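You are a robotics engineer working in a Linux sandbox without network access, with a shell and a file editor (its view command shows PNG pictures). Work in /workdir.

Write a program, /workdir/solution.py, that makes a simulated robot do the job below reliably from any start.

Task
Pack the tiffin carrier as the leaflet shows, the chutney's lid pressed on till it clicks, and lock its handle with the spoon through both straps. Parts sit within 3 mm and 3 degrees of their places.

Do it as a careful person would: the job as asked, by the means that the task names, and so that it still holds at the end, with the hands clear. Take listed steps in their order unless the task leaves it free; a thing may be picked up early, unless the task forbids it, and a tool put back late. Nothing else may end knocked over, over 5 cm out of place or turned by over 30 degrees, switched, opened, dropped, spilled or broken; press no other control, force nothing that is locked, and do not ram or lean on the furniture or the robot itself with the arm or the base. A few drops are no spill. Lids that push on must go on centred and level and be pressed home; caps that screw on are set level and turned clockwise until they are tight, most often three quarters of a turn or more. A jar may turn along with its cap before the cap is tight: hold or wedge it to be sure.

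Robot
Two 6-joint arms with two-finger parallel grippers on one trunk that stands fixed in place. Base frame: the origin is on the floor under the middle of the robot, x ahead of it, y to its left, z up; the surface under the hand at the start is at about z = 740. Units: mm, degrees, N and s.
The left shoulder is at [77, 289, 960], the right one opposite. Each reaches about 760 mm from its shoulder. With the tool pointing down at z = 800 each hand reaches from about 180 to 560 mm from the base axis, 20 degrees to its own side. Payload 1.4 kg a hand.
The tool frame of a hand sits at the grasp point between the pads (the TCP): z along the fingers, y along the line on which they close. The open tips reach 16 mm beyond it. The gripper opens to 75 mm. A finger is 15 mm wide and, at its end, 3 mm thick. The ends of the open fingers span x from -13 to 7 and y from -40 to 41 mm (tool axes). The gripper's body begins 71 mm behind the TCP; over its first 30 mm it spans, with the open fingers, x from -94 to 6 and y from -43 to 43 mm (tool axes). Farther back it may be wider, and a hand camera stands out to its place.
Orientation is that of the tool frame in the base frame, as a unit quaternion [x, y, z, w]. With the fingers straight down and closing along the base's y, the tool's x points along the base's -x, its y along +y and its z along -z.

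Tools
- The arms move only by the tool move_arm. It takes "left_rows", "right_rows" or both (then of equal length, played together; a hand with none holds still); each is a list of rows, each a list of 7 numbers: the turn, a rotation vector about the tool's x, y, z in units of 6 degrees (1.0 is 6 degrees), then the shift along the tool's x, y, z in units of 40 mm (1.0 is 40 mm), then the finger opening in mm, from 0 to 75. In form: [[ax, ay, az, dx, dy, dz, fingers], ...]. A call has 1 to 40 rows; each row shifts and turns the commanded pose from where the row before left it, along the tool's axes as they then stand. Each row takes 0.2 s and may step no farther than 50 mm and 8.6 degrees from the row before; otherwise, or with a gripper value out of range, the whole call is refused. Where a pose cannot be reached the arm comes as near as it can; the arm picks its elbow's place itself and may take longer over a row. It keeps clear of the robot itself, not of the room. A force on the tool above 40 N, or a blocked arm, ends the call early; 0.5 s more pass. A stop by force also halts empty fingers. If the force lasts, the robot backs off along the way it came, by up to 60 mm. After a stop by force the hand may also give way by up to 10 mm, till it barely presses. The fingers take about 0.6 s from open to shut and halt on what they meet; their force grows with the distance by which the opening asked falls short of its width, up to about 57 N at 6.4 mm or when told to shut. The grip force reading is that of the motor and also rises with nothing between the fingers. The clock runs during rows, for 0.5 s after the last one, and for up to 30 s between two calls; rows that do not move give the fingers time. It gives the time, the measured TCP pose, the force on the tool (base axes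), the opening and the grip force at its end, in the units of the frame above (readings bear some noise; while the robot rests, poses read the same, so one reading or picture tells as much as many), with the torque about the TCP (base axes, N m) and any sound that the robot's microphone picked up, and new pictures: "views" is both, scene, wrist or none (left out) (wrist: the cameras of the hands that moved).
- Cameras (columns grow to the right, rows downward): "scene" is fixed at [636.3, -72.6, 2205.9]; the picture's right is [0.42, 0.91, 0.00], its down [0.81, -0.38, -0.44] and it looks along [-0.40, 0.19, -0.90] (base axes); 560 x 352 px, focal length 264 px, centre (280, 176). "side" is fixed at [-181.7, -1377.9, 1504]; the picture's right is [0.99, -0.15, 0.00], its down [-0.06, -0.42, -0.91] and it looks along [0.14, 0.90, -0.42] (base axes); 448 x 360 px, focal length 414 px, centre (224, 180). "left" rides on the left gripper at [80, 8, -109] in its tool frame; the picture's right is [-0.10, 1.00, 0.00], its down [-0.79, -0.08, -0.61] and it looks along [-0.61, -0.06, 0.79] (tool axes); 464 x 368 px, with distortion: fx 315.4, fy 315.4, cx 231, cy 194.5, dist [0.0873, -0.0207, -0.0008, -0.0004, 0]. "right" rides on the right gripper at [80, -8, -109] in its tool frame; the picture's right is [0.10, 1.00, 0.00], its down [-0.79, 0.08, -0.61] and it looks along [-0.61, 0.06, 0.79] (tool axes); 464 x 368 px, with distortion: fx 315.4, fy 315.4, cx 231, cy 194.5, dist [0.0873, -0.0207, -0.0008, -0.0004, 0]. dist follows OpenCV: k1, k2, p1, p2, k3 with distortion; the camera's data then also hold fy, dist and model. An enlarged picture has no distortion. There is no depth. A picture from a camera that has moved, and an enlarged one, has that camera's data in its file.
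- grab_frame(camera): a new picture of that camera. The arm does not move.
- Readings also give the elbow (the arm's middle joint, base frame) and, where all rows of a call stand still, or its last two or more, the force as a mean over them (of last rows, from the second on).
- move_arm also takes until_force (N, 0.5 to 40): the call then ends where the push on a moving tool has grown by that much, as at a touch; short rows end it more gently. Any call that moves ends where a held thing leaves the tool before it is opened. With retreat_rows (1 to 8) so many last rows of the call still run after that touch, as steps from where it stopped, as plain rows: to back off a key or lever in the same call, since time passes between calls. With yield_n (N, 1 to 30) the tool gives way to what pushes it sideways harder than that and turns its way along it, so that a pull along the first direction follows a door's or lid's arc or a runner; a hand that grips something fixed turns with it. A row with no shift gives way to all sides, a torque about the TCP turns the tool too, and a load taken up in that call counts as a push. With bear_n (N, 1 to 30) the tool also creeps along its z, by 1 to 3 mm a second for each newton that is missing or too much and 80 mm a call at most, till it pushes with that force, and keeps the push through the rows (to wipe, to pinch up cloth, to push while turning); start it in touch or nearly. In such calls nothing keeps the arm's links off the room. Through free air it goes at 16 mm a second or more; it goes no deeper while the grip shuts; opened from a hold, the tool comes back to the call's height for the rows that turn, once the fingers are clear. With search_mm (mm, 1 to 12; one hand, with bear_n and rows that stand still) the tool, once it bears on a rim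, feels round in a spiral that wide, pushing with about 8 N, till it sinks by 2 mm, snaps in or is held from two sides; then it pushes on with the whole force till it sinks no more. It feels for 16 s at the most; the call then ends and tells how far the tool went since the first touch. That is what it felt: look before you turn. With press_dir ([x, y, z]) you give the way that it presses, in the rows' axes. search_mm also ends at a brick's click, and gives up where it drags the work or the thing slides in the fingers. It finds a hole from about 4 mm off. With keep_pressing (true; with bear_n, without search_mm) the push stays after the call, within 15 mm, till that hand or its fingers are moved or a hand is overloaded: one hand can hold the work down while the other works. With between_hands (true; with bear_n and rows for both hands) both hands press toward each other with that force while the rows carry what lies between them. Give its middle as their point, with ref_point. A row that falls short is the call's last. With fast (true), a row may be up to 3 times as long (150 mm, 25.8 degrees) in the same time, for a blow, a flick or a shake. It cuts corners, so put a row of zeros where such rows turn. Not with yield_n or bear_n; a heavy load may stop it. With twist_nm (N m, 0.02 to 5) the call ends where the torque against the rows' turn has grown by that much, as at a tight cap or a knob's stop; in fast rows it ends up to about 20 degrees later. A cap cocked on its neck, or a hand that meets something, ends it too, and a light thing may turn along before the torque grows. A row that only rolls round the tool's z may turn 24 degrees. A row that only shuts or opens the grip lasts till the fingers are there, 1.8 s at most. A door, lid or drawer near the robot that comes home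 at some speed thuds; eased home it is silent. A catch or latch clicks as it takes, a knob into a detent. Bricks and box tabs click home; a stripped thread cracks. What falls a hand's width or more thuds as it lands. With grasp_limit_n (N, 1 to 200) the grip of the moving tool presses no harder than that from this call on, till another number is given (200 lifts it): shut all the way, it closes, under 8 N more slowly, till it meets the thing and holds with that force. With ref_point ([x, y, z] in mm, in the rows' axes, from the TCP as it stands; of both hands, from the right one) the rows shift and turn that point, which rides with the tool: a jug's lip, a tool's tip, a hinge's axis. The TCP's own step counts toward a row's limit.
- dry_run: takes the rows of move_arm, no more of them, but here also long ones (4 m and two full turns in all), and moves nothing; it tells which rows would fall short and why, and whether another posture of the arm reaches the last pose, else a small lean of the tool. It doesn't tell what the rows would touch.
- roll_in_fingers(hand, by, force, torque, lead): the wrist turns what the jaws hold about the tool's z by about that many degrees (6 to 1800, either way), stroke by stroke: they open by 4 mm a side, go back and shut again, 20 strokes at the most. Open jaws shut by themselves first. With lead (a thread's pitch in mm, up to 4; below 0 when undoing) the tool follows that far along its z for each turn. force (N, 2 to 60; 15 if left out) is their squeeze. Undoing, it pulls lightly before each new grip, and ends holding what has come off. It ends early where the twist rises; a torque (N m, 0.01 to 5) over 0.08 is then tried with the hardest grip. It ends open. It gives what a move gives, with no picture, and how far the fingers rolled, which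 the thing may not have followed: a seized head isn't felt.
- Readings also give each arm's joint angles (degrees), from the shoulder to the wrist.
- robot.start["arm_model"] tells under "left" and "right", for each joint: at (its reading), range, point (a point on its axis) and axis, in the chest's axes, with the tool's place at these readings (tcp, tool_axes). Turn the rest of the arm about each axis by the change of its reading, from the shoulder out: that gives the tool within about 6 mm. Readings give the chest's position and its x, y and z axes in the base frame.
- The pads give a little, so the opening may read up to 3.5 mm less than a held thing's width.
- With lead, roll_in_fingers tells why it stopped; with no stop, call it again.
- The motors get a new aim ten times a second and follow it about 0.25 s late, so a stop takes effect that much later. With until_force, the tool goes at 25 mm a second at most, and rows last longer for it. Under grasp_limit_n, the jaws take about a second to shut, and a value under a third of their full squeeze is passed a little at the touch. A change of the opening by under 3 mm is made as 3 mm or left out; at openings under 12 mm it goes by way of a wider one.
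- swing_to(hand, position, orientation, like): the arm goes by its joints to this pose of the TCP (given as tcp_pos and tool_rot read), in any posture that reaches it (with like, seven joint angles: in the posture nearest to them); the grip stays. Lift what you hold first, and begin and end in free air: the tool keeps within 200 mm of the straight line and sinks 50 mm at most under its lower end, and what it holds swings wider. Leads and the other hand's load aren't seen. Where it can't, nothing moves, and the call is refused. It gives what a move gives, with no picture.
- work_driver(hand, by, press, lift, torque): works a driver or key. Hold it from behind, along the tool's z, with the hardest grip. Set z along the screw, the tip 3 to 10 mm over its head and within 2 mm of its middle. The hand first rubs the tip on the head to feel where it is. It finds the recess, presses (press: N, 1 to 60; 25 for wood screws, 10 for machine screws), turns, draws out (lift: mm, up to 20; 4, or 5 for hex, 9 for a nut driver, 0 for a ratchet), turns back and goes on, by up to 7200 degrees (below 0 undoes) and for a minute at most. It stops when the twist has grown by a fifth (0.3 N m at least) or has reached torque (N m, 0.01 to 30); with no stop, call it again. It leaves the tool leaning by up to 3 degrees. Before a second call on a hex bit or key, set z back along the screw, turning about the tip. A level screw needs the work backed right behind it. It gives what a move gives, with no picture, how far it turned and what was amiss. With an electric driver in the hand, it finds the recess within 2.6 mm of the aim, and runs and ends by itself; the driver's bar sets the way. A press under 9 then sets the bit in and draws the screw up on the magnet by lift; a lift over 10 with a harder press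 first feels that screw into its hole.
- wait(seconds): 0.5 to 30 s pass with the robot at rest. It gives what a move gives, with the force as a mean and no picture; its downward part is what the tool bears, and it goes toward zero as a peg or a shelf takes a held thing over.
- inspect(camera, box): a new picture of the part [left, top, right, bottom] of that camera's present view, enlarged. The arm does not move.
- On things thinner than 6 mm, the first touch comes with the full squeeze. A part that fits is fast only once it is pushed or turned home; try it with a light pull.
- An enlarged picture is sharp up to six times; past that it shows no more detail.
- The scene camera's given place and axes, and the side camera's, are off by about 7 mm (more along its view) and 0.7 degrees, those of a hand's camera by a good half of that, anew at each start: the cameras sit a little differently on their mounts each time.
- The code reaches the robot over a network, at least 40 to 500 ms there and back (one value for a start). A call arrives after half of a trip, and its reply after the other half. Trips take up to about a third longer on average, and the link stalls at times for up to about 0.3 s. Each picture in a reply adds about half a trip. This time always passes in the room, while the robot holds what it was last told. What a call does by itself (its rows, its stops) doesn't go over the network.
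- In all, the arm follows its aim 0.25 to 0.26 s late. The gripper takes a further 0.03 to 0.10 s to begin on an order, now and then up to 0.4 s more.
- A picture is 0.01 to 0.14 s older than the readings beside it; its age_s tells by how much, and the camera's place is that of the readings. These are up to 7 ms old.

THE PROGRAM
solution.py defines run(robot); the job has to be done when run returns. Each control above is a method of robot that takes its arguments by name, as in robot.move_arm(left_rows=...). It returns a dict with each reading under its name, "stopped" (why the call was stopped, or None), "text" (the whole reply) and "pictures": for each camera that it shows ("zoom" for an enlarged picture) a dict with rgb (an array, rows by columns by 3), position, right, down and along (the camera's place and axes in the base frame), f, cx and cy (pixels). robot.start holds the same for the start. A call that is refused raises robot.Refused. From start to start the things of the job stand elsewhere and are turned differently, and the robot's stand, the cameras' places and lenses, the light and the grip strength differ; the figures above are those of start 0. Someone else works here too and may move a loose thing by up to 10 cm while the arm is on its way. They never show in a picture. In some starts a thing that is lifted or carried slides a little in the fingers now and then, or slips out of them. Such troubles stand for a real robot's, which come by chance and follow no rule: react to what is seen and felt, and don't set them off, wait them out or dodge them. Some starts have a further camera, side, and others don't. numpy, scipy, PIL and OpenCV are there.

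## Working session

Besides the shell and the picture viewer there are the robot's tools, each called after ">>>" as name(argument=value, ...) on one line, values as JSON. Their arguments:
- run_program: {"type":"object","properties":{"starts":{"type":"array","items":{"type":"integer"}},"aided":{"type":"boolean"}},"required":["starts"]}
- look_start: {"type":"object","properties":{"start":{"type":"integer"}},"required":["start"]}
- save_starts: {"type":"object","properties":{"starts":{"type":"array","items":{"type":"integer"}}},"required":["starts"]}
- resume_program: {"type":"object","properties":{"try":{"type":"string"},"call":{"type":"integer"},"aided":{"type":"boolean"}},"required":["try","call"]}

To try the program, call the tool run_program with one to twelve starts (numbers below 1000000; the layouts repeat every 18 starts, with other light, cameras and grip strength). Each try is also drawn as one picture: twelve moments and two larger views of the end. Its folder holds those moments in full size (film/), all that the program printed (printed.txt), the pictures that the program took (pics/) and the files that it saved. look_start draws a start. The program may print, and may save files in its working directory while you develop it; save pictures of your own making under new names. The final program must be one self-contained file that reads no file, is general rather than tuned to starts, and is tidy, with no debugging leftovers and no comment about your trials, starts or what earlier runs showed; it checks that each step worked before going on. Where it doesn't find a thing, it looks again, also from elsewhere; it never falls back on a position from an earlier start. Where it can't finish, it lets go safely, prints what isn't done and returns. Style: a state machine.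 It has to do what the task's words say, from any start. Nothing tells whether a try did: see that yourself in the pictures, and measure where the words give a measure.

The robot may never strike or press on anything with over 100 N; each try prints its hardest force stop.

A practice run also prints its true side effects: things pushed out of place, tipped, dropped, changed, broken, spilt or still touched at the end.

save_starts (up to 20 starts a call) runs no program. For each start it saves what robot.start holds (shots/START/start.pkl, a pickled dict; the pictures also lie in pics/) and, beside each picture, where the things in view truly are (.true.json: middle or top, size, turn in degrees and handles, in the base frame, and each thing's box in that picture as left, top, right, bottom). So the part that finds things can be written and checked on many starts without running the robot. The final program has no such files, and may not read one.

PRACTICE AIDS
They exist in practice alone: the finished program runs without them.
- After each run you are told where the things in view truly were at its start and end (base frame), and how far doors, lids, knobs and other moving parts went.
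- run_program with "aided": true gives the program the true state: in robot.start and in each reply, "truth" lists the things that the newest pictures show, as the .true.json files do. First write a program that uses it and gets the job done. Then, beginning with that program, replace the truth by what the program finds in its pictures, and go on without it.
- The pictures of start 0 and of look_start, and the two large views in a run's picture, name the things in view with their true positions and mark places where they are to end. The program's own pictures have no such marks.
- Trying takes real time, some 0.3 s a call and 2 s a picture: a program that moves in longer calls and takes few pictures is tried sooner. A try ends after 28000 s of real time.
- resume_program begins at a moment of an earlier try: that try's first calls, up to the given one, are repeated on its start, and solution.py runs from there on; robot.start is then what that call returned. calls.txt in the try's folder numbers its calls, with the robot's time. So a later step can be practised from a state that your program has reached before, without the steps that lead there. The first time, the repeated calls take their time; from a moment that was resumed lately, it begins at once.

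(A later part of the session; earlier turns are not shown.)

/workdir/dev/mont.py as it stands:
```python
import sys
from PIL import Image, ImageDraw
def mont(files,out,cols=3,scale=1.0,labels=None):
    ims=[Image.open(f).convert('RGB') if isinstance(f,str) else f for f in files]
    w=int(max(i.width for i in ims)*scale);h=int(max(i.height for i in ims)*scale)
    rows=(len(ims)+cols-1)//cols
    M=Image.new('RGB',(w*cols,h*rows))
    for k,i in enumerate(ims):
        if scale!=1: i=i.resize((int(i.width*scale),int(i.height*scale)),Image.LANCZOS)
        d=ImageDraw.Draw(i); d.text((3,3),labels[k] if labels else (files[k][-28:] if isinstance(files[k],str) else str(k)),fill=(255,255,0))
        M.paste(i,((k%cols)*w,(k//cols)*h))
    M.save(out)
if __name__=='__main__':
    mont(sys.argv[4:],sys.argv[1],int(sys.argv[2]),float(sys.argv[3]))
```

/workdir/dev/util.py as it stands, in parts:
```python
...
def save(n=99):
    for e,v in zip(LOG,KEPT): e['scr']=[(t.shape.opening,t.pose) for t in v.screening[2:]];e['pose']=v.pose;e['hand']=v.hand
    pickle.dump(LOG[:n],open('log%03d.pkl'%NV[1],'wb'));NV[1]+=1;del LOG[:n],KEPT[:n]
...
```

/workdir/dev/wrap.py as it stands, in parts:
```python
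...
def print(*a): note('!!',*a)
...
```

```bash
cd /workdir && cat src/bb_parts.py src/g_find.py; sed -n 1,131p src/b_shapes.py
```

```text
def rectangle(x0, x1, half_width, z):
    return [(x0, -half_width, z), (x1, -half_width, z), (x1, half_width, z), (x0, half_width, z), (x0, -half_width, z)]


def strap_face(x):
    side = [(x, 11, 8), (x, 11, 140), (x, 11, 161.3), (x, 6, 168)]
    hole = [(x, -6.2, 150), (x, -6.2, 158), (x, 6.2, 158), (x, 6.2, 150), (x, -6.2, 150)]
    return [side + [(x, -y, z) for x, y, z in side[::-1]], hole]


FRAME = Shape("frame", rings=[(0, 65, 0, 3), (58, 61, 2, 7)],
              boxes=both_ends([[(62.2, -11, 0), (64.8, 11, 150)], [(62.2, -11, 150), (64.8, -6.2, 161.3)],
                               [(62.2, 6.2, 150), (64.8, 11, 161.3)], [(62.2, -8, 158), (64.8, 8, 165)],
                               [(62.2, -6, 165), (64.8, 6, 168)]]),
              circles=[(65, 3)], lines=both_ends(strap_face(62.2) + strap_face(64.8)))
FRAME_FOOT = Shape("frame's foot", rings=FRAME.rings, circles=[(65, 3), (61, 7), (58, 7)])
STRAP_EDGES = Shape("straps", rings=FRAME.rings, lines=both_ends(strap_face(63.5)), spacing=6)
TIN = Shape("tin", rings=[(0, 56.2, 0, 5), (57.2, 60, 5.6, 46.8)], circles=[(59.4, 47), (57.8, 47), (60, 5.6)])
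LID = Shape("lid", rings=[(0, 56.2, 0, 5), (57.2, 60, 5.6, 16.8)], circles=[(59.4, 17), (57.8, 17), (60, 5.6)])
CUP = Shape("chutney cup", rings=[(0, 19, 0, 2.2), (0, 22, 2.2, 25), (20.8, 22, 25, 27.6)],
            circles=[(22, 27.6), (20.8, 27.6), (22, 2.2)])
CAP = Shape("chutney lid", rings=[(0, 23.3, 0, 11.4), (23, 24, 0, 10.6), (24, 24.8, 0, 2)],
            circles=[(24, 10.8), (24.8, 0.2)])
PADDU = Shape("paddu", balls=[[(0, 0, 13), (19.75, 19.75, 14.5)]], soft=True)
IDLI = Shape("idli", balls=[[(0, 0, 10), (22.9, 22.9, 11.2)]], soft=True)
LADDU = Shape("laddu", balls=[[(0, 0, 15), (16.7, 16.7, 16.7)]], soft=True)
HANDLE = Shape("handle",
               boxes=[[(-60.2, -17, 0), (60.2, 17, 3)]] + both_ends([
                   [(66.8, -17, 0), (74.5, 17, 3)],
                   [(60.2, 12.4, 0), (66.8, 17, 3)], [(60.2, -17, 0), (66.8, -12.4, 3)]]),
               rods=[[(-38, 0, 38), (38, 0, 38), 9]] + both_ends(
                   [[end, (39.7, 0.9 * y, 22), 2] for y in (-11.5, 11.5) for end in ((40, y, 3), (37, 0, 36))]),
               lines=[rectangle(-74.5, 74.5, 17, 3)] + both_ends([rectangle(60.2, 66.8, 12.4, 3)]))
# The spoon's origin is the point of its shaft that ends up over the middle of the carrier.
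SHAFT = [(81, 4), (-43, 4), (-83, 4), (-90, 1.5)]
SPOON = Shape("spoon", boxes=[[(-83, -4, 0), (81, 4, 3)], [(-90, -1.5, 0), (-83, 1.5, 3)],
                              [(84, -8, -1), (117, 8, 2.9)], [(91, -12, -4), (110, 12, 2.9)]],
              lines=[[(x, y, z) for x, y in SHAFT] + [(x, -y, z) for x, y in SHAFT[::-1]] for z in (0.3, 3)]
              + [around(24)[1:] * [-20.3, 14, 0] + [100.3, 0, 3]])
REST = Shape("spoon rest", boxes=[[(-49, -18, 0), (49, 18, 4)]] + both_ends([[(49, -20, 0), (59, 20, 15)]]),
             lines=both_ends([rectangle(49, 59, 20, 15)]) + [[(-49, y, 4), (49, y, 4)] for y in (-18, 18)])

STAND_X, STAND_Z = 152, 872
STAND = Thing(Shape("robot's stand", boxes=[[(-90, -450, 812), (STAND_X, 450, STAND_Z)]],
                    rods=[[(-70, 0, STAND_Z), (-70, 0, 1500), 45]]), np.eye(4))
WRIST = (-44, 0, -171)
PALM = Shape("palm and camera", boxes=[[(-94, -43, -63), (8, 43, -101)], [(-44, -18, -112), (80, 18, -135)]],
             rods=[[(-44, 0, -100), (-44, 0, -200), 33], [(87, -28, -119), (87, 28, -119), 23]])
# Sections of a finger: z, x of its back and front, y of its pad and outside from the pad's end.
FINGER = np.array([[16, -6, 6.3, 0, 2], [0, -20, 6.5, 0, 5], [-9, -28, 6.8, 0, 6.5], [-20, -38, 7.2, 0.6, 11],
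                   [-30, -47, 7.6, 1.2, 15.5], [-40, -59, 8, 1.8, 20], [-48, -76, 8.4, 2.4, 23.5],
                   [-53, -94, 8.6, 2.7, 26], [-70, -94, 9, 3, 26]])


def finger_corners(opening):
    """Corners by finger, section and corner."""
    z, back, front, pad, outside = FINGER.T
    corners = np.stack([np.c_[x, y + opening / 2, z] for x, y in
                        [(back, pad), (front, pad), (front, outside), (back, outside)]], 1)
    return np.array([corners, corners * [1, -1, 1]])


class Hand:
    """The shape of a hand in its tool frame."""
    middle, size = np.array([8.0, 0, -92]), 165

    def __init__(self, opening):
        self.opening = opening

    def distance(self, points):
        x, y, z = np.moveaxis(points, -1, 0)
        back, front, pad, outside = (np.interp(-z, -FINGER[:, 0], column) for column in FINGER.T[1:])
        y = np.abs(y) - self.opening / 2
        fingers = beyond(np.maximum(0.75 * (back - x), x - front), np.maximum(pad - y, 0.95 * (y - outside)),
                         np.maximum(z - FINGER[0, 0], FINGER[-1, 0] - z))
        return np.minimum(fingers, PALM.distance(points))


def hand_points(opening):
    """A coarse cloud of points on the hand."""
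    body, wrist = grid([-94, -43, 8], [-43, 0, 43], [-63, -101, -150]), grid([-80, -10], [-35, 35], [-200])
    camera = grid([70, 104], [-28, 28], [-102, -136])
    return np.vstack([body, wrist, camera, finger_corners(opening)[:, [0, 2, 4, 7, 8]].reshape(-1, 3)])


# ----------------------------------------------------------------------------------------------
# Finding things: patches of the right colour and size seen from above, then their outlines
# ----------------------------------------------------------------------------------------------

TABLE_TINT = (0, 0, -0.1), (0.09, 0.09, 0.35)
STEEL = (0.16, 0.05, 0.7), (0.09, 0.09, 0.45)
# For each shape: its tint with that tint's spread, and the height on it at which it shows.
COLOURS = {
    FRAME: (*STEEL, 3), TIN: (*STEEL, 47), LID: (*STEEL, 17), SPOON: (*STEEL, 2),
    HANDLE: ((0.12, 0.07, -0.55), (0.1, 0.1, 0.25), 38), REST: ((0.5, -0.3, -0.3), (0.15, 0.25, 0.45), 3),
    PADDU: ((0.64, -0.52, -0.4), (0.15, 0.22, 0.4), 13), IDLI: ((0.18, 0.04, 0.73), (0.08, 0.08, 0.28), 10),
    LADDU: ((0.41, -1.25, 0.33), (0.15, 0.55, 0.35), 15), CUP: ((-0.12, -0.88, 0.29), (0.08, 0.25, 0.3), 25),
    CAP: ((-0.65, -0.43, 0.46), (0.24, 0.14, 0.3), 11)}
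CONTENTS = (CUP, CAP, PADDU, IDLI, LADDU)
ROUND = (TIN, LID, *CONTENTS)
WHOLE_TABLE = np.array([[150, -580], [880, 720]])
CELL = 3.0


def table_colour(views):
    spots = grid(np.arange(250, 650, 10), np.arange(-300, 500, 10), [TABLE_Z])
    pixels = [view.project(spots) for view in views]
    return np.median(np.vstack([view.colours(p[view.shows(p)]) for view, p in zip(views, pixels)]), axis=0)


def likeness(colour, views, spots):
    """How well what is seen at some spots agrees with a colour, from 0 to 1."""
    tint, spread = colour[:2]
    total, count = np.zeros(len(spots)), np.full(len(spots), 1e-3)
    for view in views:
        forward, _, steepness = unit(view.pose[:3, 3] - spots).T
        past_stand = (spots[:, 0] - STAND_X) * steepness + (STAND_Z - spots[:, 2]) * forward > 0
        index = np.flatnonzero((steepness > 0.5) & past_stand)
        pixels = view.project(spots[index])
        seen = view.shows(pixels)
        index, weight = index[seen], steepness[index[seen]] ** 4
        total[index] += weight * np.exp(-0.5 * np.sum(((view.tints(pixels[seen]) - tint) / spread) ** 2, 1))
        count[index] += weight
    return total / count


def patches(shape, views, area, z):
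    """Poses at which a shape would cover a patch of its colour, with their scores."""
    xs, ys = (np.arange(low, high, CELL) for low, high in np.clip(area, *WHOLE_TABLE).T)
    height = COLOURS[shape][2]
    field = likeness(COLOURS[shape], views, grid(xs, ys, [z + height])).reshape(len(xs), -1).astype(np.float32)
    steps = CELL * np.arange(-int(shape.radius / CELL) - 4, int(shape.radius / CELL) + 5)
    cells, disc = grid(steps, steps, [height]), shape in ROUND or shape is FRAME
    best, yaws = np.zeros((2, *field.shape))
    for yaw in [0] if disc else range(0, 360 if shape is SPOON else 180, 3):
        gaps = length(cells[:, :2]) - shape.radius if disc else shape.distance(cells @ turn(EZ, yaw))
        inside, beside = gaps < 0.5, (gaps > 2) & (gaps < 10)
        kernel = (inside / inside.sum() - beside / beside.sum()).reshape(len(steps), -1)
        scores = cv2.filter2D(field, -1, kernel, borderType=cv2.BORDER_CONSTANT)
        best, yaws = np.maximum(scores, best), np.where(scores > best, yaw, yaws)
    peaks = 10 + np.argwhere(((best == ndimage.maximum_filter(best, 13)) & (best > 0.12))[10:-10, 10:-10])
    return [(best[i, j], upright([xs[i], ys[j], z], yaws[i, j])) for i, j in peaks]


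def best_views(views, thing, count):
    points = transform(thing.pose, thing.shape.skin[::5])
    worth = [view.shows(view.project(points)).mean() ** 2 * unit(view.pose[:3, 3] - thing.middle)[2]
             / length(view.pose[:3, 3] - thing.middle) for view in views]
    return [views[i] for i in np.argsort(worth)[::-1][:count]]


def likely_poses(shape, views, others, area=WHOLE_TABLE, levels=()):
    """The patches on the table, or at some levels, that none of the other things accounts for; the best first."""
    levels = levels or [TABLE_Z + 2] + [TABLE_Z + 15] * (shape is SPOON)
    free = [(score, guess) for z in levels for score, guess in patches(shape, views, area, z)
            if not any(overlap(Thing(shape, guess), thing) for thing in others)]
    return sorted(free, key=lambda patch: -patch[0])


def find(shape, views, others, guesses, count=1, near=None, lost=False):
    """From scored guesses, up to so many things of a shape that are none of the others, and not far from a place.
    A lost one may lie askew."""
    rated = []
    for score, guess in guesses[:count + 6]:
        chosen = best_views(views, Thing(shape, guess), 6)
        tilt = 0.8 * (shape is SPOON)
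        spread = np.array([3, 3, 2.5, tilt, tilt, 0 if shape in ROUND else 2])
        if shape is FRAME:
            guess = with_straps(Fit(FRAME_FOOT, guess, chosen, spread).pose, chosen)
        fit = Fit(shape, guess, chosen, spread, others)
        if lost and fit.support < 0.9:
            spread = spread + np.array([0, 0, 0, 300, 300, 300 * shape.soft]) / shape.radius
            askew = max((Fit(shape, at, chosen, spread, others) for at in [guess, *on_rim(shape, guess)]),
                        key=lambda fit: fit.support)
            fit = askew if askew.support > max(0.8, fit.support + 0.07) else fit
        far = 0 if near is None else np.clip((length(fit.pose[:3, 3] - near) - 480) / 150, 0, 0.4)
        merit = fit.support + score - far
        if fit.support > 0.75 and fit.seen > 0.4 and merit > (1.05 if lost else 1.17):
            rated.append((merit + fit.support, Thing(shape, fit.pose)))
    things = []
    for _, thing in sorted(rated, key=lambda item: -item[0]):
        if not any(overlap(thing, other) for other in things + others):
            things.append(thing)
    return things[:count]


def on_rim(shape, flat):
    """The poses in which flat food may roll to a stop."""
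    rots = turn(EZ, np.arange(0, 180, 30)) @ turn(EX, 90)
    return flat @ pose(rots, shape.radius * EZ) @ shift(*-shape.middle) if shape in (PADDU, IDLI) else []


def overlap(thing, other):
    """Whether a thing cannot be where it seems to be, for another one is there."""
    shapes = {thing.shape, other.shape}
    if shapes <= {*CONTENTS}:
        return length(thing.middle - other.middle) < 18 / len(shapes)
    if shapes & {*CONTENTS} and shapes & {FRAME, TIN, LID} or shapes in ({TIN, FRAME}, {SPOON, REST}, {SPOON, HANDLE}):
        return False
    return min(other.distance(thing.pose[:3, 3]), thing.distance(other.pose[:3, 3])) < 8


def with_straps(foot, views):
    """The pose of the frame, given that of its round foot: turned so that its straps lie on edges."""
    def on_edges(at):
        return EdgeProfiles(STRAP_EDGES, at, views, np.zeros(6), at, (), 0).nearest(np.zeros(7), 2.5)[1].sum()

    return max((foot @ upright([0, 0, 0], yaw) for yaw in range(0, 180, 2)), key=on_edges)


def find_carrier(rim_height, views, others, area):
    """The pose of the frame, from the ring of edges that the uppermost rim on it makes."""
    xs, ys = (np.arange(low, high, 1.5) for low, high in np.transpose(area))
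    spots, field = grid(xs, ys, [TABLE_Z + rim_height]), 0
    for view in views:
        slope = np.sqrt(sum(np.sum(d**2, -1) for d in np.gradient(view.smooth / SHADES, axis=(0, 1)))) / view.grain
        field += sample(np.float32(slope**2 / (slope**2 + 9)), view.project(spots)) * view.shows(view.project(spots))
    ring = np.float32(np.abs(1.5 * np.hypot(*np.ogrid[-45:46, -45:46]) - 59) < 2)
    scores = cv2.filter2D(np.float32(field).reshape(len(xs), -1), -1, ring - ring.mean(),
                          borderType=cv2.BORDER_CONSTANT)
    peaks = np.flatnonzero(scores == ndimage.maximum_filter(scores, 13))
    for x, y, _ in spots[peaks[np.argsort(-scores.flat[peaks])[:8]]]:
        stack = Thing(Shape("stack", rings=[(0, 58, 0, rim_height)]), shift(x, y, TABLE_Z))
        if not any(overlap(stack, other) for other in others):
            fit = Fit(FRAME, with_straps(stack.pose, views), views, [2, 2, 1, 0, 0, 2], [stack, *others])
            if fit.support > 0.75 and fit.seen > 0.3:
                return fit.pose
    return None


def levelling(things):
    """The small correction of the calibrated frame that puts the things' feet on the table."""
    feet = np.array([thing.pose[:3, 3] for thing in things if not thing.shape.soft and thing.shape is not SPOON])
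    middle = feet.mean(0)
    spots = feet[:, :2] - middle[:2]
    slope = np.linalg.solve(spots.T @ spots + 60**2 * np.eye(2), spots.T @ feet[:, 2])
    return pose(from_rotvec(np.degrees([-slope[1], slope[0], 0])), [*middle[:2], TABLE_Z]) @ shift(*-middle)


def find_leaflet(points, rng):
    """The leaflet's stand, from the features that lie in a plane leaning away from the robot."""
    points = points[np.all((points > [500, -600, TABLE_Z + 5]) & (points < [1200, 600, 1100]), axis=1)]
    a, b, c = points[rng.integers(0, len(points), (3, 300))]
    normals = unit(np.cross(b - a, c - a))
    inside = np.abs(np.einsum("nij,nj->ni", points - a[:, None], normals)) < 3
    sheet = points[inside[np.argmax(inside.sum(1) * (np.abs(normals[:, 0]) > 0.3))]]
    normal = np.linalg.svd(sheet - sheet.mean(0), full_matrices=False)[2][2]
    normal = normal * np.sign(normal[2])
    across = unit(np.cross(EZ, normal))
    at = pose(np.c_[across, np.cross(normal, across), normal], sheet.mean(0))
    low, high = np.percentile(transform(inverse(at), sheet), [0.5, 99.5], axis=0)
    return Thing(Shape("leaflet", boxes=[[low - [35, 80, 60], high + [35, 35, 0]]]), at)


def bare_spots(views, things):
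    """Spots where nothing but known things stands, with the radius that is flat there."""
    xs, ys = (np.arange(low, high, 5) for low, high in WHOLE_TABLE.T)
    spots = grid(xs, ys, [TABLE_Z])
    steel = [thing for thing in things if thing.shape in (TIN, LID, HANDLE, CUP, CAP)]
    bare = (likeness(TABLE_TINT, views, spots) > 0.4) | (gap_to(steel, spots, 20) < 15)
    bare = ndimage.median_filter(bare.reshape(len(xs), -1), 3)
    radii = 5 * ndimage.distance_transform_edt(np.pad(bare, 1))[1:-1, 1:-1]
    table = np.c_[spots, radii.ravel()].reshape(len(xs), -1, 4)[::4, ::4].reshape(-1, 4)
    spots = np.vstack([table] + [[*thing.pose[:3, 3], 32] for thing in things if thing.shape.soft])
    return spots[:, :3], spots[:, 3]


# ----------------------------------------------------------------------------------------------
# Shapes: solids for clearances and outlines for finding things. Origins are under their middles.
# ----------------------------------------------------------------------------------------------

def around(count):
    angles = np.linspace(0, 2 * np.pi, count, endpoint=False)
    return np.c_[np.cos(angles), np.sin(angles), np.zeros(count)]


def along(a, b, spacing):
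    count = max(1, round(length(np.subtract(b, a)) / spacing))
    return np.linspace(a, b, 2 * count + 1)[1::2]


def beyond(*excess):
    """Signed distance from a solid, given how far a point lies outside it along each of its axes."""
    return np.sqrt(sum(np.maximum(e, 0) ** 2 for e in excess)) + np.minimum(reduce(np.maximum, excess), 0)


class Shape:
    """rings: (inner radius, outer radius, foot, top); boxes: (corner, corner); rods: (end, end,
    radius); balls, a little flat below and above: (middle, radii). Sharp edges are circles:
    (radius, height) and lines: corners."""

    def __init__(self, name, rings=(), boxes=(), rods=(), balls=(), circles=(), lines=(), spacing=4, soft=False):
        self.name, self.rings, self.soft = name, rings, soft
        self.boxes = [np.sort(np.array(box, float), axis=0) for box in boxes]
        self.rods = [(np.array(a, float), np.array(b, float), radius) for a, b, radius in rods]
        self.balls = [np.array(ball, float) for ball in balls]
        self.edges = []
        for radius, z in circles:
            spokes = around(int(32 + radius))
            self.edges.append((radius * spokes + z * EZ, np.cross(EZ, spokes)))
        for a, b in (pair for line in lines for pair in itertools.pairwise(np.array(line, float))):
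            self.edges.append((along(a, b, spacing * np.clip(length(b - a) / 40, 0.4, 2)), unit(b - a)))
        skin = [outer * around(int(8 + outer)) + z * EZ for _, outer, foot, top in rings
                for z in np.linspace(top, foot, 1 + int((top - foot + 12) / 18))]
        skin += [(inner or outer / 2) * around(int(8 + 2.5 * inner)) + top * EZ for inner, outer, _, top in rings]
        skin += [grid(*(np.linspace(a, b, 2 + int((b - a) / 9)) for a, b in box.T)) for box in self.boxes]
        skin += [along(a, b, 8) + radius * way for a, b, radius in self.rods for way in (EY, -EY, EZ)]
        globe = np.vstack([np.cos(a) * around(int(1 + 27 * np.cos(a))) + np.sin(a) * EZ
                           for a in np.radians([-90, -40, 0, 18, 36, 54, 72])])
        self.skin = np.vstack(skin + [middle + radii * globe for middle, radii in self.balls])
        self.middle = (self.skin.min(0) + self.skin.max(0)) / 2
        self.size, self.top = length(self.skin - self.middle).max(), self.skin[:, 2].max()
        self.radius = length(self.skin[:, :2]).max()

    def distance(self, points):
        """Signed distance of points from the solid."""
        x, y, z = np.moveaxis(points, -1, 0)
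        r, gaps = np.hypot(x, y), []
        for inner, outer, foot, top in self.rings:
            gaps.append(beyond(np.maximum((inner or -outer) - r, r - outer), np.maximum(foot - z, z - top)))
        for box in self.boxes:
            gaps.append(beyond(*(np.maximum(a - v, v - b) for v, (a, b) in zip((x, y, z), box.T))))
        for a, b, radius in self.rods:
            way = unit(b - a)
            s = (points - a) @ way
            gaps.append(beyond(length(points - a - s[..., None] * way) - radius, np.maximum(-s, s - length(b - a))))
        for middle, radii in self.balls:
            scaled = (points - middle) / radii + 1e-9
            level = length(scaled)
            gaps.append(level * (level - 1) / length(scaled / radii))
        return np.min(gaps, axis=0)

    def outline(self, eye):
        """Points on the edges and silhouettes as seen from the eye, with their tangents."""
        parts = list(self.edges)
        for a, b, radius in self.rods:
            side = radius * unit(np.cross(b - a, eye - a))
            parts += [(along(a, b, 4) + way * side, unit(b - a)) for way in (1, -1)]
        for middle, radii in self.balls:
            toward = (eye - middle) / radii
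            far, first = length(toward), unit(np.cross(toward, [1, 0.01, 0]))
            spokes = around(64)[:, :2] @ [first, np.cross(toward / far, first)]
            rim = toward / far**2 + np.sqrt(1 - far**-2) * spokes
            tangents, flat = np.cross(toward, spokes), middle[2] / radii[2]
            cut = np.abs(rim[:, 2]) > flat
            rim[cut] = np.c_[np.sqrt(1 - flat**2) * unit(rim[cut, :2]), flat * np.sign(rim[cut, 2])]
            tangents[cut] = np.cross(EZ, rim[cut])
            parts.append((middle + radii * rim, unit(radii * tangents)))
        return np.vstack([p for p, _ in parts]), np.vstack([t + 0 * p for p, t in parts])


def both_ends(items):
    """Corners or ends of items at +x, and their mirror images at -x."""
    return [[np.multiply(p, [way, 1, 1]) if np.ndim(p) else p for p in item] for way in (1, -1) for item in items]


class Thing:
    """A shape at a pose."""

    def __init__(self, shape, at):
        self.shape, self.pose = shape, at

    @property
    def middle(self):
        return transform(self.pose, self.shape.middle)

    @property
    def skin(self):
        return transform(self.pose, self.shape.skin)

    def distance(self, points):
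        return self.shape.distance((points - self.pose[:3, 3]) @ self.pose[:3, :3])


def gap_to(things, points, most):
    """Distance of each point from the nearest of the things, up to a most."""
    gaps = np.full(points.shape[:-1], float(most))
    squares = np.einsum("...i,...i", points, points)
    for thing in things:
        middle = thing.middle
        near = squares - 2 * points @ middle + middle @ middle < (thing.shape.size + most) ** 2
        if near.any():
            gaps[near] = np.minimum(gaps[near], thing.distance(points[near]))
    return gaps


def in_sight(things, points, eye):
    """Which points the eye sees past the things."""
    ways, ends = unit(eye - points), length(eye - points)
    gone, clear = np.full(ends.shape, 0.6), np.ones(ends.shape, bool)
    for count in range(36):
        going = clear & (gone < ends)
        gaps = gap_to(things, (points + gone[..., None] * ways)[going], 40)
        clear[going] = gaps > -0.12
        gone[going] += np.maximum(gaps + 0.3, 0.6 + 0.03 * count)
    return clear
```

```bash
cd /workdir && cat dev/b.sh dev/build.py; wc -l dev/*dev*.py dev/dv.py 2>/dev/null; cat dev/dv.py | head -60
```

```text
#!/bin/bash
cd /workdir; [ -n "$1" ] && echo "$1" > dev/cfg.json; python3 dev/build.py dev/util.py dev/e9.py dev/wrap.py && python3 -m py_compile solution.py
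import sys,glob
s=''.join(open(f).read() for f in sorted(glob.glob('/workdir/src/*.py')))
open('/workdir/dev/lib.py','w').write(s)
if sys.argv[1:]!=['-']:
    open('/workdir/solution.py','w').write(s.rstrip('\n')+'\n'+''.join('\n\n'+open(f).read() for f in sys.argv[1:]))
  72 dev/dv.py
  72 total
import sys,pickle,glob,os,time; sys.path.insert(0,'/workdir/dev')
import lib; from lib import *
from mont import mont
from PIL import Image
np.set_printoptions(suppress=True,linewidth=170,precision=2)
class Rb: pass
def arms_of(s=0,cal=None):
    r=Rb(); r.start=pickle.load(open(f'/workdir/shots/{s}/start.pkl','rb'))
    arms=[Arm(r,h) for h in('left','right')]
    if cal:
        for a,c in zip(arms,pickle.load(open(cal,'rb'))): a.offsets,a.base_error,a.flex,a.mount=c
    return arms
def load(run,cal=None):
    d=glob.glob(f'/workdir/runs/{run}*')[0];s=int(d.split('start')[1])
    cal=cal or next((f for f in(d+'/cal.pkl',f'/workdir/dev/cal{s}.pkl') if os.path.exists(f)),None)
    arms=arms_of(s%18,cal);V=[]
    for e in sum((pickle.load(open(f,'rb')) for f in sorted(glob.glob(d+'/log*.pkl'))),[]):
        v=View.__new__(View);v.__dict__.update(e);v.arm=arms[v.side=='right'];V.append(v)
    return arms,V
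def show(ims,cols=4,scale=1,out='/workdir/dev/m1.png',labels=None,gamma=1):
    ims=[getattr(i,'rgb',i) for i in ims];h=max(i.shape[0] for i in ims);w=max(i.shape[1] for i in ims)
    ims=[np.pad(i if i.ndim==3 else np.dstack([i]*3),((0,h-i.shape[0]),(0,w-i.shape[1]),(0,0))) for i in ims]
    mont([Image.fromarray(np.uint8(255*(np.clip(i,0,255)/255)**gamma)) for i in ims],out,cols,scale,labels or [str(i) for i in range(len(ims))])
def draw(v,pts,k=2,col=(255,0,0),im=None,line=False):
    im=cv2.resize(v.rgb,None,fx=k,fy=k,interpolation=cv2.INTER_CUBIC) if im is None else im
    u=np.round(((v.project(np.asarray(pts,float))+.5)*k-.5)*16).astype(np.int32)
    if line: cv2.polylines(im,[u],False,col,1,cv2.LINE_AA,4)
    else:
        for p in u: cv2.circle(im,tuple(map(int,p)),10,col,-1,cv2.LINE_AA,4)
    return im
def rect(v,T,xr,yr,res=.2,step=10,gamma=.6):
    """warp onto plane z=0 of pose T, x to the right, y up; with grid ticks"""
    xs=np.arange(xr[0],xr[1],res);ys=np.arange(yr[1],yr[0],-res);X,Y=np.meshgrid(xs,ys)
    u=v.project(transform(T,np.c_[X.ravel(),Y.ravel(),0*X.ravel()])).reshape(*X.shape,2).astype(np.float32)
    im=cv2.remap(v.rgb,u,None,cv2.INTER_CUBIC);im=np.uint8(255*(im/255)**gamma);o=im.copy()
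    for x in range(int(np.ceil(xr[0]/step))*step,int(xr[1]),step):
        c=int(round((x-xr[0])/res));cv2.line(o,(c,0),(c,9999),(255,0,0),1);cv2.putText(im,str(x),(c+1,im.shape[0]-3),0,.35,(255,255,0));cv2.putText(o,str(x),(c+1,im.shape[0]-3),0,.35,(255,255,0))
    for y in range(int(np.ceil(yr[0]/step))*step,int(yr[1]),step):
        c=int(round((yr[1]-y)/res));cv2.line(o,(0,c),(9999,c),(255,0,0),1);cv2.putText(im,str(y),(0,c-1),0,.35,(255,255,0));cv2.putText(o,str(y),(0,c-1),0,.35,(255,255,0))
    return cv2.addWeighted(im,.75,o,.25,0)
def plane(x,y,at=(0,0,0)): return pose(np.array([x,y,np.cross(x,y)]).T,at)
def overlay(v,shape,T,k=1.5,others=(),im=None,col=(255,0,0)):
    p,_=shape.outline(transform(inverse(T),v.pose[:3,3]));p=transform(T,p)
    return draw(v,p[in_sight([Thing(shape,T),*others],p,v.pose[:3,3])],k,col,im)
def say(f,n=''): print(n,f.pose[:3,3],to_rotvec(f.pose[:3,:3]@turn(EZ,-heading_of(f.pose[:3,0])))[:2],round(heading_of(f.pose[:3,0]),2),'sup %.2f seen %.2f'%(f.support,f.seen),f.doubt)
import json
SURV={0:'011_start0',7:'011_start7',**{s:f'012_start{s}' for s in(3,4,8,11,13,17)}}
def truth(s):
    seen={}
    for f in glob.glob(f'/workdir/shots/{s%18}/pics/*.true.json'):
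        for t in json.load(open(f))['things']: seen[tuple(t['centre'])]=t
    K=dict(frame=FRAME,tin=TIN,lid=LID,dumpling=PADDU,idli=IDLI,laddu=LADDU,cup=CUP,handle=HANDLE)
    return [Thing(K[t['name'].split()[-1]],upright(np.array(t['centre'])-[0,0,t['size'][2]/2],t['yaw'])) for t in seen.values()]
SH={s.name:s for s in COLOURS}
def things_of(s): return [Thing(SH[n],p) for n,p in pickle.load(open(f'/workdir/dev/things{s}.pkl','rb'))]
exec(open('/workdir/dev/util.py').read())
def scene(s):
    arms=arms_of(s%18);room=Room(arms);load_scene(arms,room,s)
    for a in arms: a.q=PARKED.copy()
    return arms,room
```

```bash
cd /workdir && cat dev/e9.py | cut -c1-220; echo ------; cat dev/util.py | cut -c1-200 | head -50; ls runs/071_start176/pics | sed -n '1,6p;900,906p'; cat runs/071_start176/pics/$(ls runs/071_start176/pics | grep json | sed -n 400p) | head -c 700
```

```text
def run(robot):
    import json,glob,time
    cfg=json.load(open('/workdir/dev/cfg.json'))
    for c in cfg.get('among',[]):
        p,_=load_state(sorted(glob.glob('/workdir/runs/%s*/state%04d*'%tuple(c[:2])),key=os.path.getmtime)[0],robot)
        if all(np.abs(np.subtract(a.reply[a.side+'_tcp_pos'],robot.start[a.side+'_tcp_pos'])).max()<3 for a in p.arms) and abs(p.arms[0].reply['time']-robot.start['time'])<60: cfg['resume']=c[:2];cfg.update(*c[2:])
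    if 'resume' in cfg:
        p,name=load_state(sorted(glob.glob('/workdir/runs/%s*/state%04d*'%tuple(cfg['resume'])),key=os.path.getmtime)[0],robot);state=getattr(p,cfg.get('state',name));CALL0[0]=cfg['resume'][1]
        p.__dict__.setdefault('misses',{n:0 for n in p.packed});p.planner.__dict__.setdefault('failed',[]);p.room.__dict__.setdefault('left_edge',0)
        for a in p.arms:
            a.__dict__.setdefault('grip',None)
            if a.doubt.ndim==3: a.lag,a.load,a.doubt=FRICTION_LAG.copy(),0.,np.diag(np.r_[AIM_DOUBT,np.full(6,.06),0]**2)
        exec(cfg.get('exec',''))
    else:
        p=Packer(robot);state=p.survey
        if cfg.get('scene'):
            s=next(s for s in(0,3,4,7,8,11,13,17) if pickle.load(open(f'/workdir/shots/{s}/start.pkl','rb'))['left_tcp_pos']==robot.start['left_tcp_pos'])
            load_scene(p.arms,p.room,s);p.room.park();state=p.orient
    while state:
        n=state.__name__;QUIET[0]=n=='survey'
        p.survey_views=p.survey_views if not p.room.frame else []
        dump_state((p,n),'state%04d_%s.pkl'%(CALL0[0]+len(CALLS),n),robot)
        if n=='choose' and len(p.packed)>=cfg.get('upto',99) or sum(p.setbacks.values())>cfg.get('setbacks',99): break
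        if n in('fetch','nudge','topple'): m=p.move;note('== '+('MOVE' if n=='fetch' else n.upper()),p.number,m.thing.shape.name,m.arm.side[0],hpr(m.to_thing[-1]),hpr(m.to_place[-1]),'m%.1f'%m.merit,'' if p.direct else '
        else: note('--',n,round(time.process_time()),__import__('resource').getrusage(0).ru_maxrss//1000)
        t=p.unchecked;state=p.step(state)
        if n=='check' and state==p.choose: note('== PLACED' if p.number in p.packed else '!! OFF',transform(inverse(p.place(p.number)),t.pose[:3,3]),'t%.1f'%tilt_of(t.pose),[k for k in range(p.number) if k not in p.packe
def hpr(T):
    h,r,p=Rotation.from_matrix(T[:3,:3]@FINGERS_DOWN).as_euler('ZXY',degrees=True);return '%d,%d,%d'%(round(h),round(-p),round(r))
------
import pickle, os
PARK=np.array([-25,-10,90,60,90,0.])
LOG=[];KEPT=[]
def calibrated(robot,s):
    arms=[Arm(robot,h) for h in('left','right')]
    for a,c in zip(arms,pickle.load(open(f'/workdir/dev/cal{s}.pkl','rb'))): a.offsets,a.base_error,a.flex,a.mount=c
    return arms
NV=[0,0]
def keep(v,tag,**kw):
    LOG.append(dict({k:x for k,x in v.__dict__.items() if k not in('arm','screening')},side=v.arm.side,tag=tag,**kw));KEPT.append(v);NV[0]+=1
    if len(LOG)>=16: save(10)
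    return v
def save(n=99):
    for e,v in zip(LOG,KEPT): e['scr']=[(t.shape.opening,t.pose) for t in v.screening[2:]];e['pose']=v.pose;e['hand']=v.hand
    pickle.dump(LOG[:n],open('log%03d.pkl'%NV[1],'wb'));NV[1]+=1;del LOG[:n],KEPT[:n]
def zoom(a,p,r,tag,**kw):
    cam=a.pose@a.mount;l=transform(inverse(cam),np.array(p,float));f=l[:2]/l[2];r2=f@f
    u=315.4*f*(1+.0873*r2-.0207*r2*r2)+[231,194.5];h=max(31,315.4*r/l[2])*np.array([1.26,1])
    return keep(a.look(np.r_[np.maximum(u-h,0),np.minimum(u+h,[464,368])]),tag,**kw)
def viewq(a,target,eye,zmin=950,n=30000,seed=0):
    rng=np.random.default_rng(seed);target=np.array(target,float)
    E=eye+rng.normal(size=(n,3))*rng.uniform(0,80,(n,1));d=unit(target-E)
    l=unit(np.c_[rng.uniform(-.4,.4,n),rng.uniform(-.42,-.25,n),np.ones(n)])
    def basis(z,x): x=unit(x-z*(x*z).sum(-1,keepdims=True));return np.stack([x,np.cross(z,x),z],-1)
    T=pose(basis(d,rng.normal(size=(n,3)))@basis(l,EX).swapaxes(1,2),E)@inverse(a.mount)
    q=a.chain.backward(T);ok=(a.chain.margin(q)>8)&(transform(T,[[0,0,16],[-94,0,-71],[100,0,-109],[-44,0,-200]])[:,:,2].min(1)>zmin)
    i=np.argmin(np.where(ok,length(E-eye)+.2*np.nan_to_num(np.abs(q-a.q).max(1)),1e9));return a.joints_for(T[i])
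def safe_swing(a,q,zmin=940):
    for via in ([],[np.r_[(q[0]+a.q[0])/2,-10,80,50,90,(q[5]+a.q[5])/2]]):
        z=a.chain.forward(joint_path([a.q,*via,q],4))[:,2,3]
        if z.min()>=min(zmin,z[0],z[-1])-1: break
    a.swing(*via,q);a.robot.wait(seconds=.5)
def load_scene(arms,room,s):
    d=pickle.load(open(f'/workdir/dev/scene{s}.pkl','rb'));SH={x.name:x for x in COLOURS}
    for a,c in zip(arms,d['arms']): a.__dict__.update(c)
    room.things=[Thing(SH[n],p) for n,p in d['things']];room.bare=(np.vstack([d['bare'][0]]+[t.pose[:3,3] for t in room.things if t.shape.soft]),np.r_[d['bare'][1],[32 for t in room.things if t.shape.
    room.fixtures[1:]=[Thing(Shape('leaflet',boxes=d['leaf'][0]),d['leaf'][1]),Thing(NEIGHBOURS,shift(0,max(t.skin[:,1].max() for t in room.things),TABLE_Z))]
def _named():
    g=globals();return {n:o for n,o in g.items() if isinstance(o,(Shape,Thing)) or isinstance(o,type) and o.__module__==Shape.__module__}
def dump_state(obj,f,robot):
    ids={id(o):n for n,o in _named().items()};ids[id(robot)]='robot'
    class Pk(pickle.Pickler):
        def persistent_id(s,o): return ids.get(id(o))
    with open(f,'wb') as h: Pk(h).dump(obj)
def load_state(f,robot=None):
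    d=dict(_named(),robot=robot)
    class M:
        def __new__(c,*a): return Move(*a) if len(a)==8 else Move(*a[:2],None,*a[2:])
    d['Move']=M;d['FoodGrip']=d['SpongyGrip']=SoftGrip
    class U(pickle.Unpickler):
000_left.json
000_left.png
000_right.json
000_right.png
000_scene.json
000_scene.png
247_zoom.png
252_zoom.json
252_zoom.png
261_zoom.json
261_zoom.png
263_zoom.json
263_zoom.png
{"position": [267.5, 152.1, 1154.7], "right": [-0.9355, 0.055, -0.3491], "down": [-0.2057, 0.7186, 0.6643], "along": [0.2875, 0.6933, -0.6609], "f": 315.4, "cx": 231.0, "cy": 194.5, "fy": 315.4, "dist": [0.0873, -0.0207, -0.0008, -0.0004, 0], "model": "radial", "age_s": 0.136}
```

```bash
cd /workdir && cat src/h_room.py
```

```text
# ----------------------------------------------------------------------------------------------
# The room: clearances, routes and viewpoints
# ----------------------------------------------------------------------------------------------

LIFT = 55 * EZ
FROM_ABOVE, FROM_BESIDE = 0.8, 0.4   # sines of the angles at which a camera looks down
PARKED = np.array([-25.0, -10, 90, 60, 90, 0])
UNSURVEYED = Shape("unsurveyed space", boxes=[[(150, -900, 900), (900, 900, 915)], [(650, -900, 900), (660, 900, 1030)],
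                                              [(300, 660, 900), (900, 900, 990)]])
NEIGHBOURS = Shape("things beside the job", boxes=[[(330, 5, 0), (1200, 900, 100)], [(330, 80, 0), (1200, 900, 250)]])
ROOM_FOR_HAND = Shape("hand", boxes=[[(-105, -70, -170), (120, 70, -45)], [(-70, -60, -45), (20, 60, 25)]])


class Room:
    """What is known to stand on the table, and how the arms get past it."""

    def __init__(self, arms):
        self.arms, self.things, self.frame, self.bare = arms, [], None, None
        self.fixtures = [STAND, Thing(UNSURVEYED, np.eye(4))]
        self.floor, self.left_edge = UNSURVEYED.boxes[0][1, 2], 0.0
        self.rng = np.random.default_rng(0)
        arms[0].twin, arms[1].twin = arms[::-1]

    def add(self, things):
        """Notes things of the job. Others are taken to stand beyond the leftmost of them."""
        self.things += things
        self.left_edge = max(self.left_edge, *(thing.skin[:, 1].max() for thing in things))
        self.fixtures[2:] = [Thing(NEIGHBOURS, shift(0, self.left_edge, TABLE_Z))]

    @contextmanager
    def keeping_above(self, height):
        """Within this, the hands reckon with unknown things of some height."""
        self.floor += height
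        try:
            yield
        finally:
            self.floor -= height

    def on_carrier(self, at):
        return length((at - self.frame.pose)[:2, 3]) < 60

    def way_off(self, shape, at):
        """The straight move that frees a thing from where it sits."""
        if not self.on_carrier(at):
            return LIFT
        if shape is SPOON:
            return (180 - (at - self.frame.pose)[:3, 3] @ at[:3, 0]) * at[:3, 0]
        if shape in (TIN, LID, HANDLE):
            return (self.frame.pose[2, 3] + FRAME.top + 12 - at[2, 3]) * EZ
        return 35 * EZ if shape is CAP else LIFT

    def letting_go(self, shape, place, tools):
        """Where a hand opens that has a thing at its place in these poses. Fingers have no room beside food
        that is all the way down in a tin, so they open with their tips just above where its middle will be."""
        falls = transform(place, shape.middle)[2] + 6 - transform(tools, FINGER[0, 0] * EZ)[..., 2:]
        return pose(at=np.maximum(falls, 2) * EZ) @ tools if shape.soft and self.on_carrier(place) else tools

    def loads(self):
        """The things in the hands, where they now are."""
        for arm in self.arms:
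            if arm.held:
                arm.held.pose = arm.pose @ arm.grasp
        return [arm.held for arm in self.arms if arm.held]

    def body_of(self, arm, hand=ROOM_FOR_HAND):
        """An arm as things that are in the other one's way."""
        joints = arm.chain.frames(arm.q)[1]
        links = Shape("arm", rods=[[a, b, 55] for a, b in itertools.pairwise(joints[:4])],
                      balls=[[p, (70, 70, 70)] for p in joints[2:5]])
        held = [Thing(arm.held.shape, arm.pose @ arm.grasp)] if arm.held else []
        return [Thing(links, np.eye(4)), Thing(hand, arm.pose), *held]

    def screening(self, arm):
        """The parts of the robot that may be in the way of an arm's camera."""
        return [STAND, *self.body_of(arm.twin, Hand(arm.twin.width))[:2]]

    def clearance(self, tools, opening, without=None, held=None, most=12):
        """How far the hand at these poses, with a thing held in its frame, stays from the things."""
        things = [thing for thing in self.things if thing is not without]
        skin = np.vstack([np.zeros((0, 3))] + [thing.skin for thing in things])
        gaps = gap_to(things, transform(tools, finger_corners(opening)[:, :3].reshape(-1, 3)), most).min(1)
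        for first in range(0, len(tools), 100):
            local = transform(inverse(tools[first:first + 100]), skin)
            i, j = np.nonzero(np.all(np.abs(local - [8, 0, -92]) < np.add([102, 64, 108], most), axis=-1))
            np.minimum.at(gaps, first + i, Hand(opening).distance(local[i, j]))
            if held and things:
                gaps[first:first + 100] = np.minimum(gaps[first:first + 100], gap_to([held], local, most).min(1))
        return gaps

    def off_walls(self, tools, opening, without):
        """Whether the fingertips at these poses neither meet a tin's wall nor have it between them."""
        tins = [thing for thing in self.things if thing.shape is TIN and thing is not without]
        span = grid(FINGER[0, 1:3], np.linspace(-1, 1, 20) * (opening / 2 + FINGER[0, 4]), FINGER[0, :1])
        return gap_to(tins, transform(tools, span), 1).min(1) > 0.7

    def elbow_room(self, arm, q, opening, held=None, most=40):
        """How far the arm in these postures stays from the fixtures, the other arm and its own shoulder,
        and how far its forearm stays from the things."""
        tools, joints, _ = arm.chain.frames(arm.link_angles(q))
        load = [transform(held.pose, held.shape.skin[::3])] if held else []
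        points = transform(tools, np.vstack([hand_points(opening), *load]))
        motor = 1.6 * joints[:, 4:5] - 0.6 * transform(tools, [WRIST])
        forearm = np.concatenate([np.linspace(joints[:, 2], joints[:, 3], 7, axis=1), motor], 1)
        own = np.concatenate([joints[:, :1] - 20 * EZ, np.linspace(joints[:, 1], joints[:, 2], 7, axis=1)], 1)
        around_it = self.fixtures + self.body_of(arm.twin)
        return np.min([gap_to(around_it, points, most).min(1),
                       gap_to(around_it + self.things, forearm, most + 42).min(1) - 42,
                       length(points[:, :, None] - own[:, None]).min((1, 2)) - 45], axis=0)

    def leeway(self, arm, q, most=40):
        """How far the arm in these postures, as it now is, stays from everything."""
        opening, tools = max(arm.width, arm.opening), arm.pose_at(q)
        held = arm.held and Thing(arm.held.shape, arm.grasp)
        points = np.vstack([hand_points(opening), *([transform(held.pose, held.shape.skin)] if held else [])])
        return np.min([self.elbow_room(arm, q, opening, held, most), self.clearance(tools, opening, None, held, most),
                       transform(tools, points)[..., 2].min(1) - self.floor], axis=0)

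    def postures(self, arm, count):
        """Random postures with the hand over the table."""
        q = self.rng.uniform([-45, -50, 45, -75, 25, -105], [95, 70, 160, 80, 155, 105], (count, 6))
        tools = arm.chain.forward(q)
        x, y, z = tools[:, :3, 3].T
        return q[(x > 190) & (np.abs(y) < 620) & (z > 955) & (z < 1200) & (tools[:, 2, 2] < 0.3)]

    def risks(self, arm, q):
        """Weights of postures, so that things are carried low and well inside the table's edges."""
        spots = arm.chain.forward(q)[:, :3, 3]
        return 1 + bool(arm.held) * (edge_risk(spots) + np.maximum(0, spots[:, 2] - 800) / 100)

    def route(self, arm, goal):
        """The shortest way to a posture that keeps well clear of everything, of some random ones and of
        those that begin back along the arm's trail."""
        ends = np.array([arm.q, goal])
        raised = [[q] + [r for r in arm.joints_for(pose(at=np.outer([50, 110], EZ)) @ arm.pose_at(q))
                         if arm.margin(r) > 0] + [q - [0, 12, 0, 0, 0, 0]] for q in ends]
        routes = [[a, b] for a in raised[0] for b in raised[1]]
        for a, b in routes * 14:
            via = (a + b) / 2 + self.rng.normal(size=6) * self.rng.uniform(0, 1) * [25, 20, 20, 15, 10, 20]
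            via[1] -= self.rng.uniform(0, 25)
            if arm.margin(via) > 0:
                routes.append([a, via, b])
        routes += [[*arm.trail[:count + 1], b] for count in range(len(arm.trail)) for b in raised[1]]
        vias, brimful = self.postures(arm, 1200), arm.held and arm.held.shape is CUP
        if brimful:
            cups = arm.pose_at(vias) @ arm.grasp
            vias = arm.joints_for(upright(cups[:, :3, 3], heading_of(cups[:, :3, 0])) @ inverse(arm.grasp))
        routes += [[via] for via in vias[arm.margin(vias) > 0]]
        at_ends = self.leeway(arm, ends) - 1.5
        paths = [joint_path([ends[0], *vias, goal], np.clip(at_ends.min() / 6, 0.8, 2.5)) for vias in routes]
        lengths = [length(np.diff(path, axis=0) * [1, 1, 0.7, 0.4, 0.4, 0.2]) @ self.risks(arm, path[1:])
                   for path in paths]
        for wanted, most_tilt in ((30, 14), (16, 25)):
            for i in np.argsort(lengths):
                tools = arm.pose_at(paths[i])
                if brimful and tilt_of(tools @ arm.grasp).max() > most_tilt:
                    continue
                gone = np.abs(paths[i][:, None] - ends).max(-1)
                needed = np.minimum(wanted, (at_ends + 0.5 * gone).min(1))
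                if all(np.all(self.leeway(arm, paths[i][k::4]) >= needed[k::4]) for k in range(4)):
                    return [q for q in routes[i] if np.abs(q - ends).max(1).min() > 0] + [goal]
        raise Setback("no free way for the %s arm" % arm.side)

    def travel(self, arm, goal):
        if np.abs(goal - arm.q).max() > 1:
            route = self.route(arm, goal)
            arm.trail = [*route[-2::-1], arm.q, *arm.trail][:10]
            arm.swing(*route, step=3 if arm.held else 5)

    def park(self):
        for arm in self.arms:
            if not arm.held:
                self.travel(arm, PARKED)

    def viewpoint(self, arm, points, eyes, steepness):
        """A posture, and its worth, from which the camera sees points well and not as from other eyes."""
        middle, count = points.mean(0), 4000
        nearest = np.clip(3.4 * length(points - middle).max(), 200, 360)
        ways = unit(self.rng.normal(size=(count, 3)) + 1.6 * steepness * EZ)
        ranges = nearest + self.rng.exponential(70, count)
        sideways = unit(np.cross(ways, self.rng.normal(size=(count, 3))))
        rots = np.stack([sideways, np.cross(sideways, ways), -ways], -1) @ turn(EX, -15)
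        cameras = pose(rots, middle + ranges[:, None] * ways)
        q = arm.joints_for(cameras @ inverse(arm.mount), rounds=3)
        worth = -ranges / 400 - 3 * (ways[:, 2] - steepness) ** 2 - np.abs(q - arm.q).max(1) / 400
        for eye in eyes:
            worth -= 1.5 * np.clip(ways @ unit(eye - middle), 0, 1) ** 4
        index = np.flatnonzero(arm.margin(q) > 3)
        index = index[np.argsort(-worth[index])[:400]]
        index = index[self.leeway(arm, q[index]) > 25][:40] if len(index) else index
        if not len(index):
            return None, -np.inf
        hiding, some = self.things + self.loads() + self.screening(arm), thinned(points, 40)
        seen = [in_sight(hiding, some, camera[:3, 3]) & in_picture(camera, some) for camera in cameras[index]]
        worth = worth[index] + 3 * np.mean(seen, axis=1)
        return q[index[worth.argmax()]], worth.max()

    def sighting(self, arm, tool, points):
        """A posture with the hand close to a pose, and turned like it, whose camera sees some points."""
        steps = np.arange(-140, 141, 28)
        offsets = grid(steps, steps, [0, 35, 70, 120])
        tools, points = pose(at=offsets) @ tool, thinned(points, 40)
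        local, eye = transform(inverse(tools), points), arm.mount[:3, 3]
        x, y, z = np.moveaxis(transform(inverse(arm.mount), local), -1, 0)
        seen = (np.abs(x) < 0.68 * z) & (y > -0.56 * z) & (y < 0.3 * z)
        for reach in range(80, 150, 4):
            seen[seen] = Hand(arm.width).distance(eye + reach * unit(local[seen] - eye)) > 2
        if arm.held:
            seen[seen] = in_sight([Thing(arm.held.shape, arm.grasp)], local[seen], eye)
        worth = np.minimum(seen.mean(1), 0.85) - length(offsets) / 450
        q = arm.joints_for(tools)
        index = np.flatnonzero(arm.margin(q) > 1)
        index = index[np.argsort(-worth[index])[:120]]
        index = index[self.leeway(arm, q[index]) > 14]
        if not len(index):
            raise Setback("the %s hand cannot get a view there" % arm.side)
        return q[index[0]]

    def look(self, arm, points):
        view = arm.look_at(points)
        view.screening = self.screening(arm)
        return view

    def views_of(self, points, *steepnesses):
        """Pictures of some points from different sides, taken by whichever hands are empty."""
        views, eyes = [], []
        for _ in range(len(steepnesses) + 3):
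            steepness = steepnesses[len(views)]
            options = [(*self.viewpoint(arm, points, eyes, steepness), arm) for arm in self.arms if not arm.held]
            q, _, arm = max(options, key=lambda option: option[1])
            if q is not None:
                eyes.append(transform(arm.pose_at(q), arm.mount[:3, 3]))
                with suppress(Setback):
                    self.travel(arm, q)
                    views.append(self.look(arm, points))
            if len(views) == len(steepnesses):
                return views
        raise Setback("no hand can get a view")

    def tour(self, with_leaflet):
        """Pictures of the whole table."""
        views = []
        for arm in self.arms:
            self.park()
            for q in [] if arm.held else self.survey_postures(arm, with_leaflet):
                with suppress(Setback):
                    self.travel(arm, q)
                    views.append(arm.look())
        self.park()
        return views

    def survey_postures(self, arm, with_leaflet):
        """Postures from which the camera sees the arm's side of the table a few times over, and
        others, as unlike as can be, from which it sees the print of the leaflet behind the things."""
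        q = self.postures(arm, 16000)
        q = q[self.leeway(arm, q) > 35]
        cameras = arm.pose_at(q) @ arm.mount
        table = grid(np.arange(170, 790, 40), arm.sign * np.arange(-80, 680, 40), [TABLE_Z])
        ways = table - cameras[:, None, :3, 3]
        worth = in_picture(cameras, table) * unit(ways)[..., 2] ** 2 / np.maximum(length(ways), 330) ** 2
        worth /= worth.max(0) + 1e-12
        chosen, seen = [], np.zeros(len(table))
        for _ in range(13):
            chosen.append(np.argmax(np.sqrt(worth) @ (seen + 0.15) ** -2))
            seen += worth[chosen[-1]]
        backdrop = grid([800], np.arange(-150, 351, 50), [820, 880, 940])
        facing = np.flatnonzero(in_picture(cameras, backdrop).mean(1) > 0.6)
        for _ in range(12 * with_leaflet):
            unlike = length(((q[facing, None] - q[chosen[12:]]) / q[facing].std(0))).min(1)
            chosen.append(facing[unlike.argmax()])
        tour = [arm.q]
        while chosen:
            tour.append(q[chosen.pop(np.abs(q[chosen] - tour[-1]).max(1).argmin())])
        return tour[1:]


def edge_risk(spots):
    """Grows toward the table's near edges, over which a thing could roll."""
    return np.maximum(0, np.maximum(290 - spots[:, 0], -230 - spots[:, 1])) / 25


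def in_picture(cameras, points):
    """Whether hand cameras at these poses show the points beyond their open fingers."""
    x, y, z = np.moveaxis(transform(inverse(cameras), points), -1, 0)
    return (y > -0.56 * z) & (np.abs(x) < 0.67 * z) & ((y < -0.15 * z) | (np.abs(x) < 0.22 * z) & (y < 0.3 * z))
```

```bash
cd /workdir && cat > dev/seq.py <<'E'
import sys,glob,re,os
from PIL import Image,ImageDraw
def seq(items,out,cols=6,w=230):
    ims=[]
    for run,n in items:
        f=[f for f in glob.glob(f'/workdir/runs/{run}/pics/*.png') if int(os.path.basename(f).split('_')[0])==n][0]
        im=Image.open(f).convert('RGB');im=im.resize((w,int(w*im.height/im.width)),Image.LANCZOS).point(lambda v:255*(v/255)**.75);ImageDraw.Draw(im).text((2,2),str(n),fill=(255,255,0));ims.append(im)
    h=int(w*.8);M=Image.new('RGB',(cols*w,h*-(-len(ims)//cols)))
    for i,im in enumerate(ims): M.paste(im.crop((0,0,w,h)),(i%cols*w,i//cols*h))
    M.save(out)
def nums(run,kind='zoom'): return sorted(int(os.path.basename(f).split('_')[0]) for f in glob.glob(f'/workdir/runs/{run}/pics/*{kind}.png'))
if __name__=='__main__':
    run=sys.argv[1];a,b,st=map(int,sys.argv[2:5]);N=[n for n in nums(run) if a<=n<=b][::st];print(len(N))
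    seq([(run,n) for n in N],'/workdir/dev/'+sys.argv[5]+'.png',*map(int,sys.argv[6:]))
E
python3 - <<'E'
import sys; sys.path.insert(0,'/workdir/dev')
from seq import *
for s in (172,176,177,178): N=nums(f'071_start{s}');print(s,len(N),N[:3],N[-3:])
N=nums('071_start177');seq([('071_start177',n) for n in N[10:46]],'/workdir/dev/q177.png',9,160)
N=nums('071_start172');seq([('071_start172',n) for n in N[-84::3]],'/workdir/dev/q172.png',7,190)
E
```

```text
172 146 [134, 136, 145] [1332, 1334, 1336]
176 294 [130, 133, 143] [1846, 1849, 1854]
177 230 [135, 139, 150] [1490, 1511, 1513]
178 188 [133, 135, 145] [1364, 1395, 1397]
```

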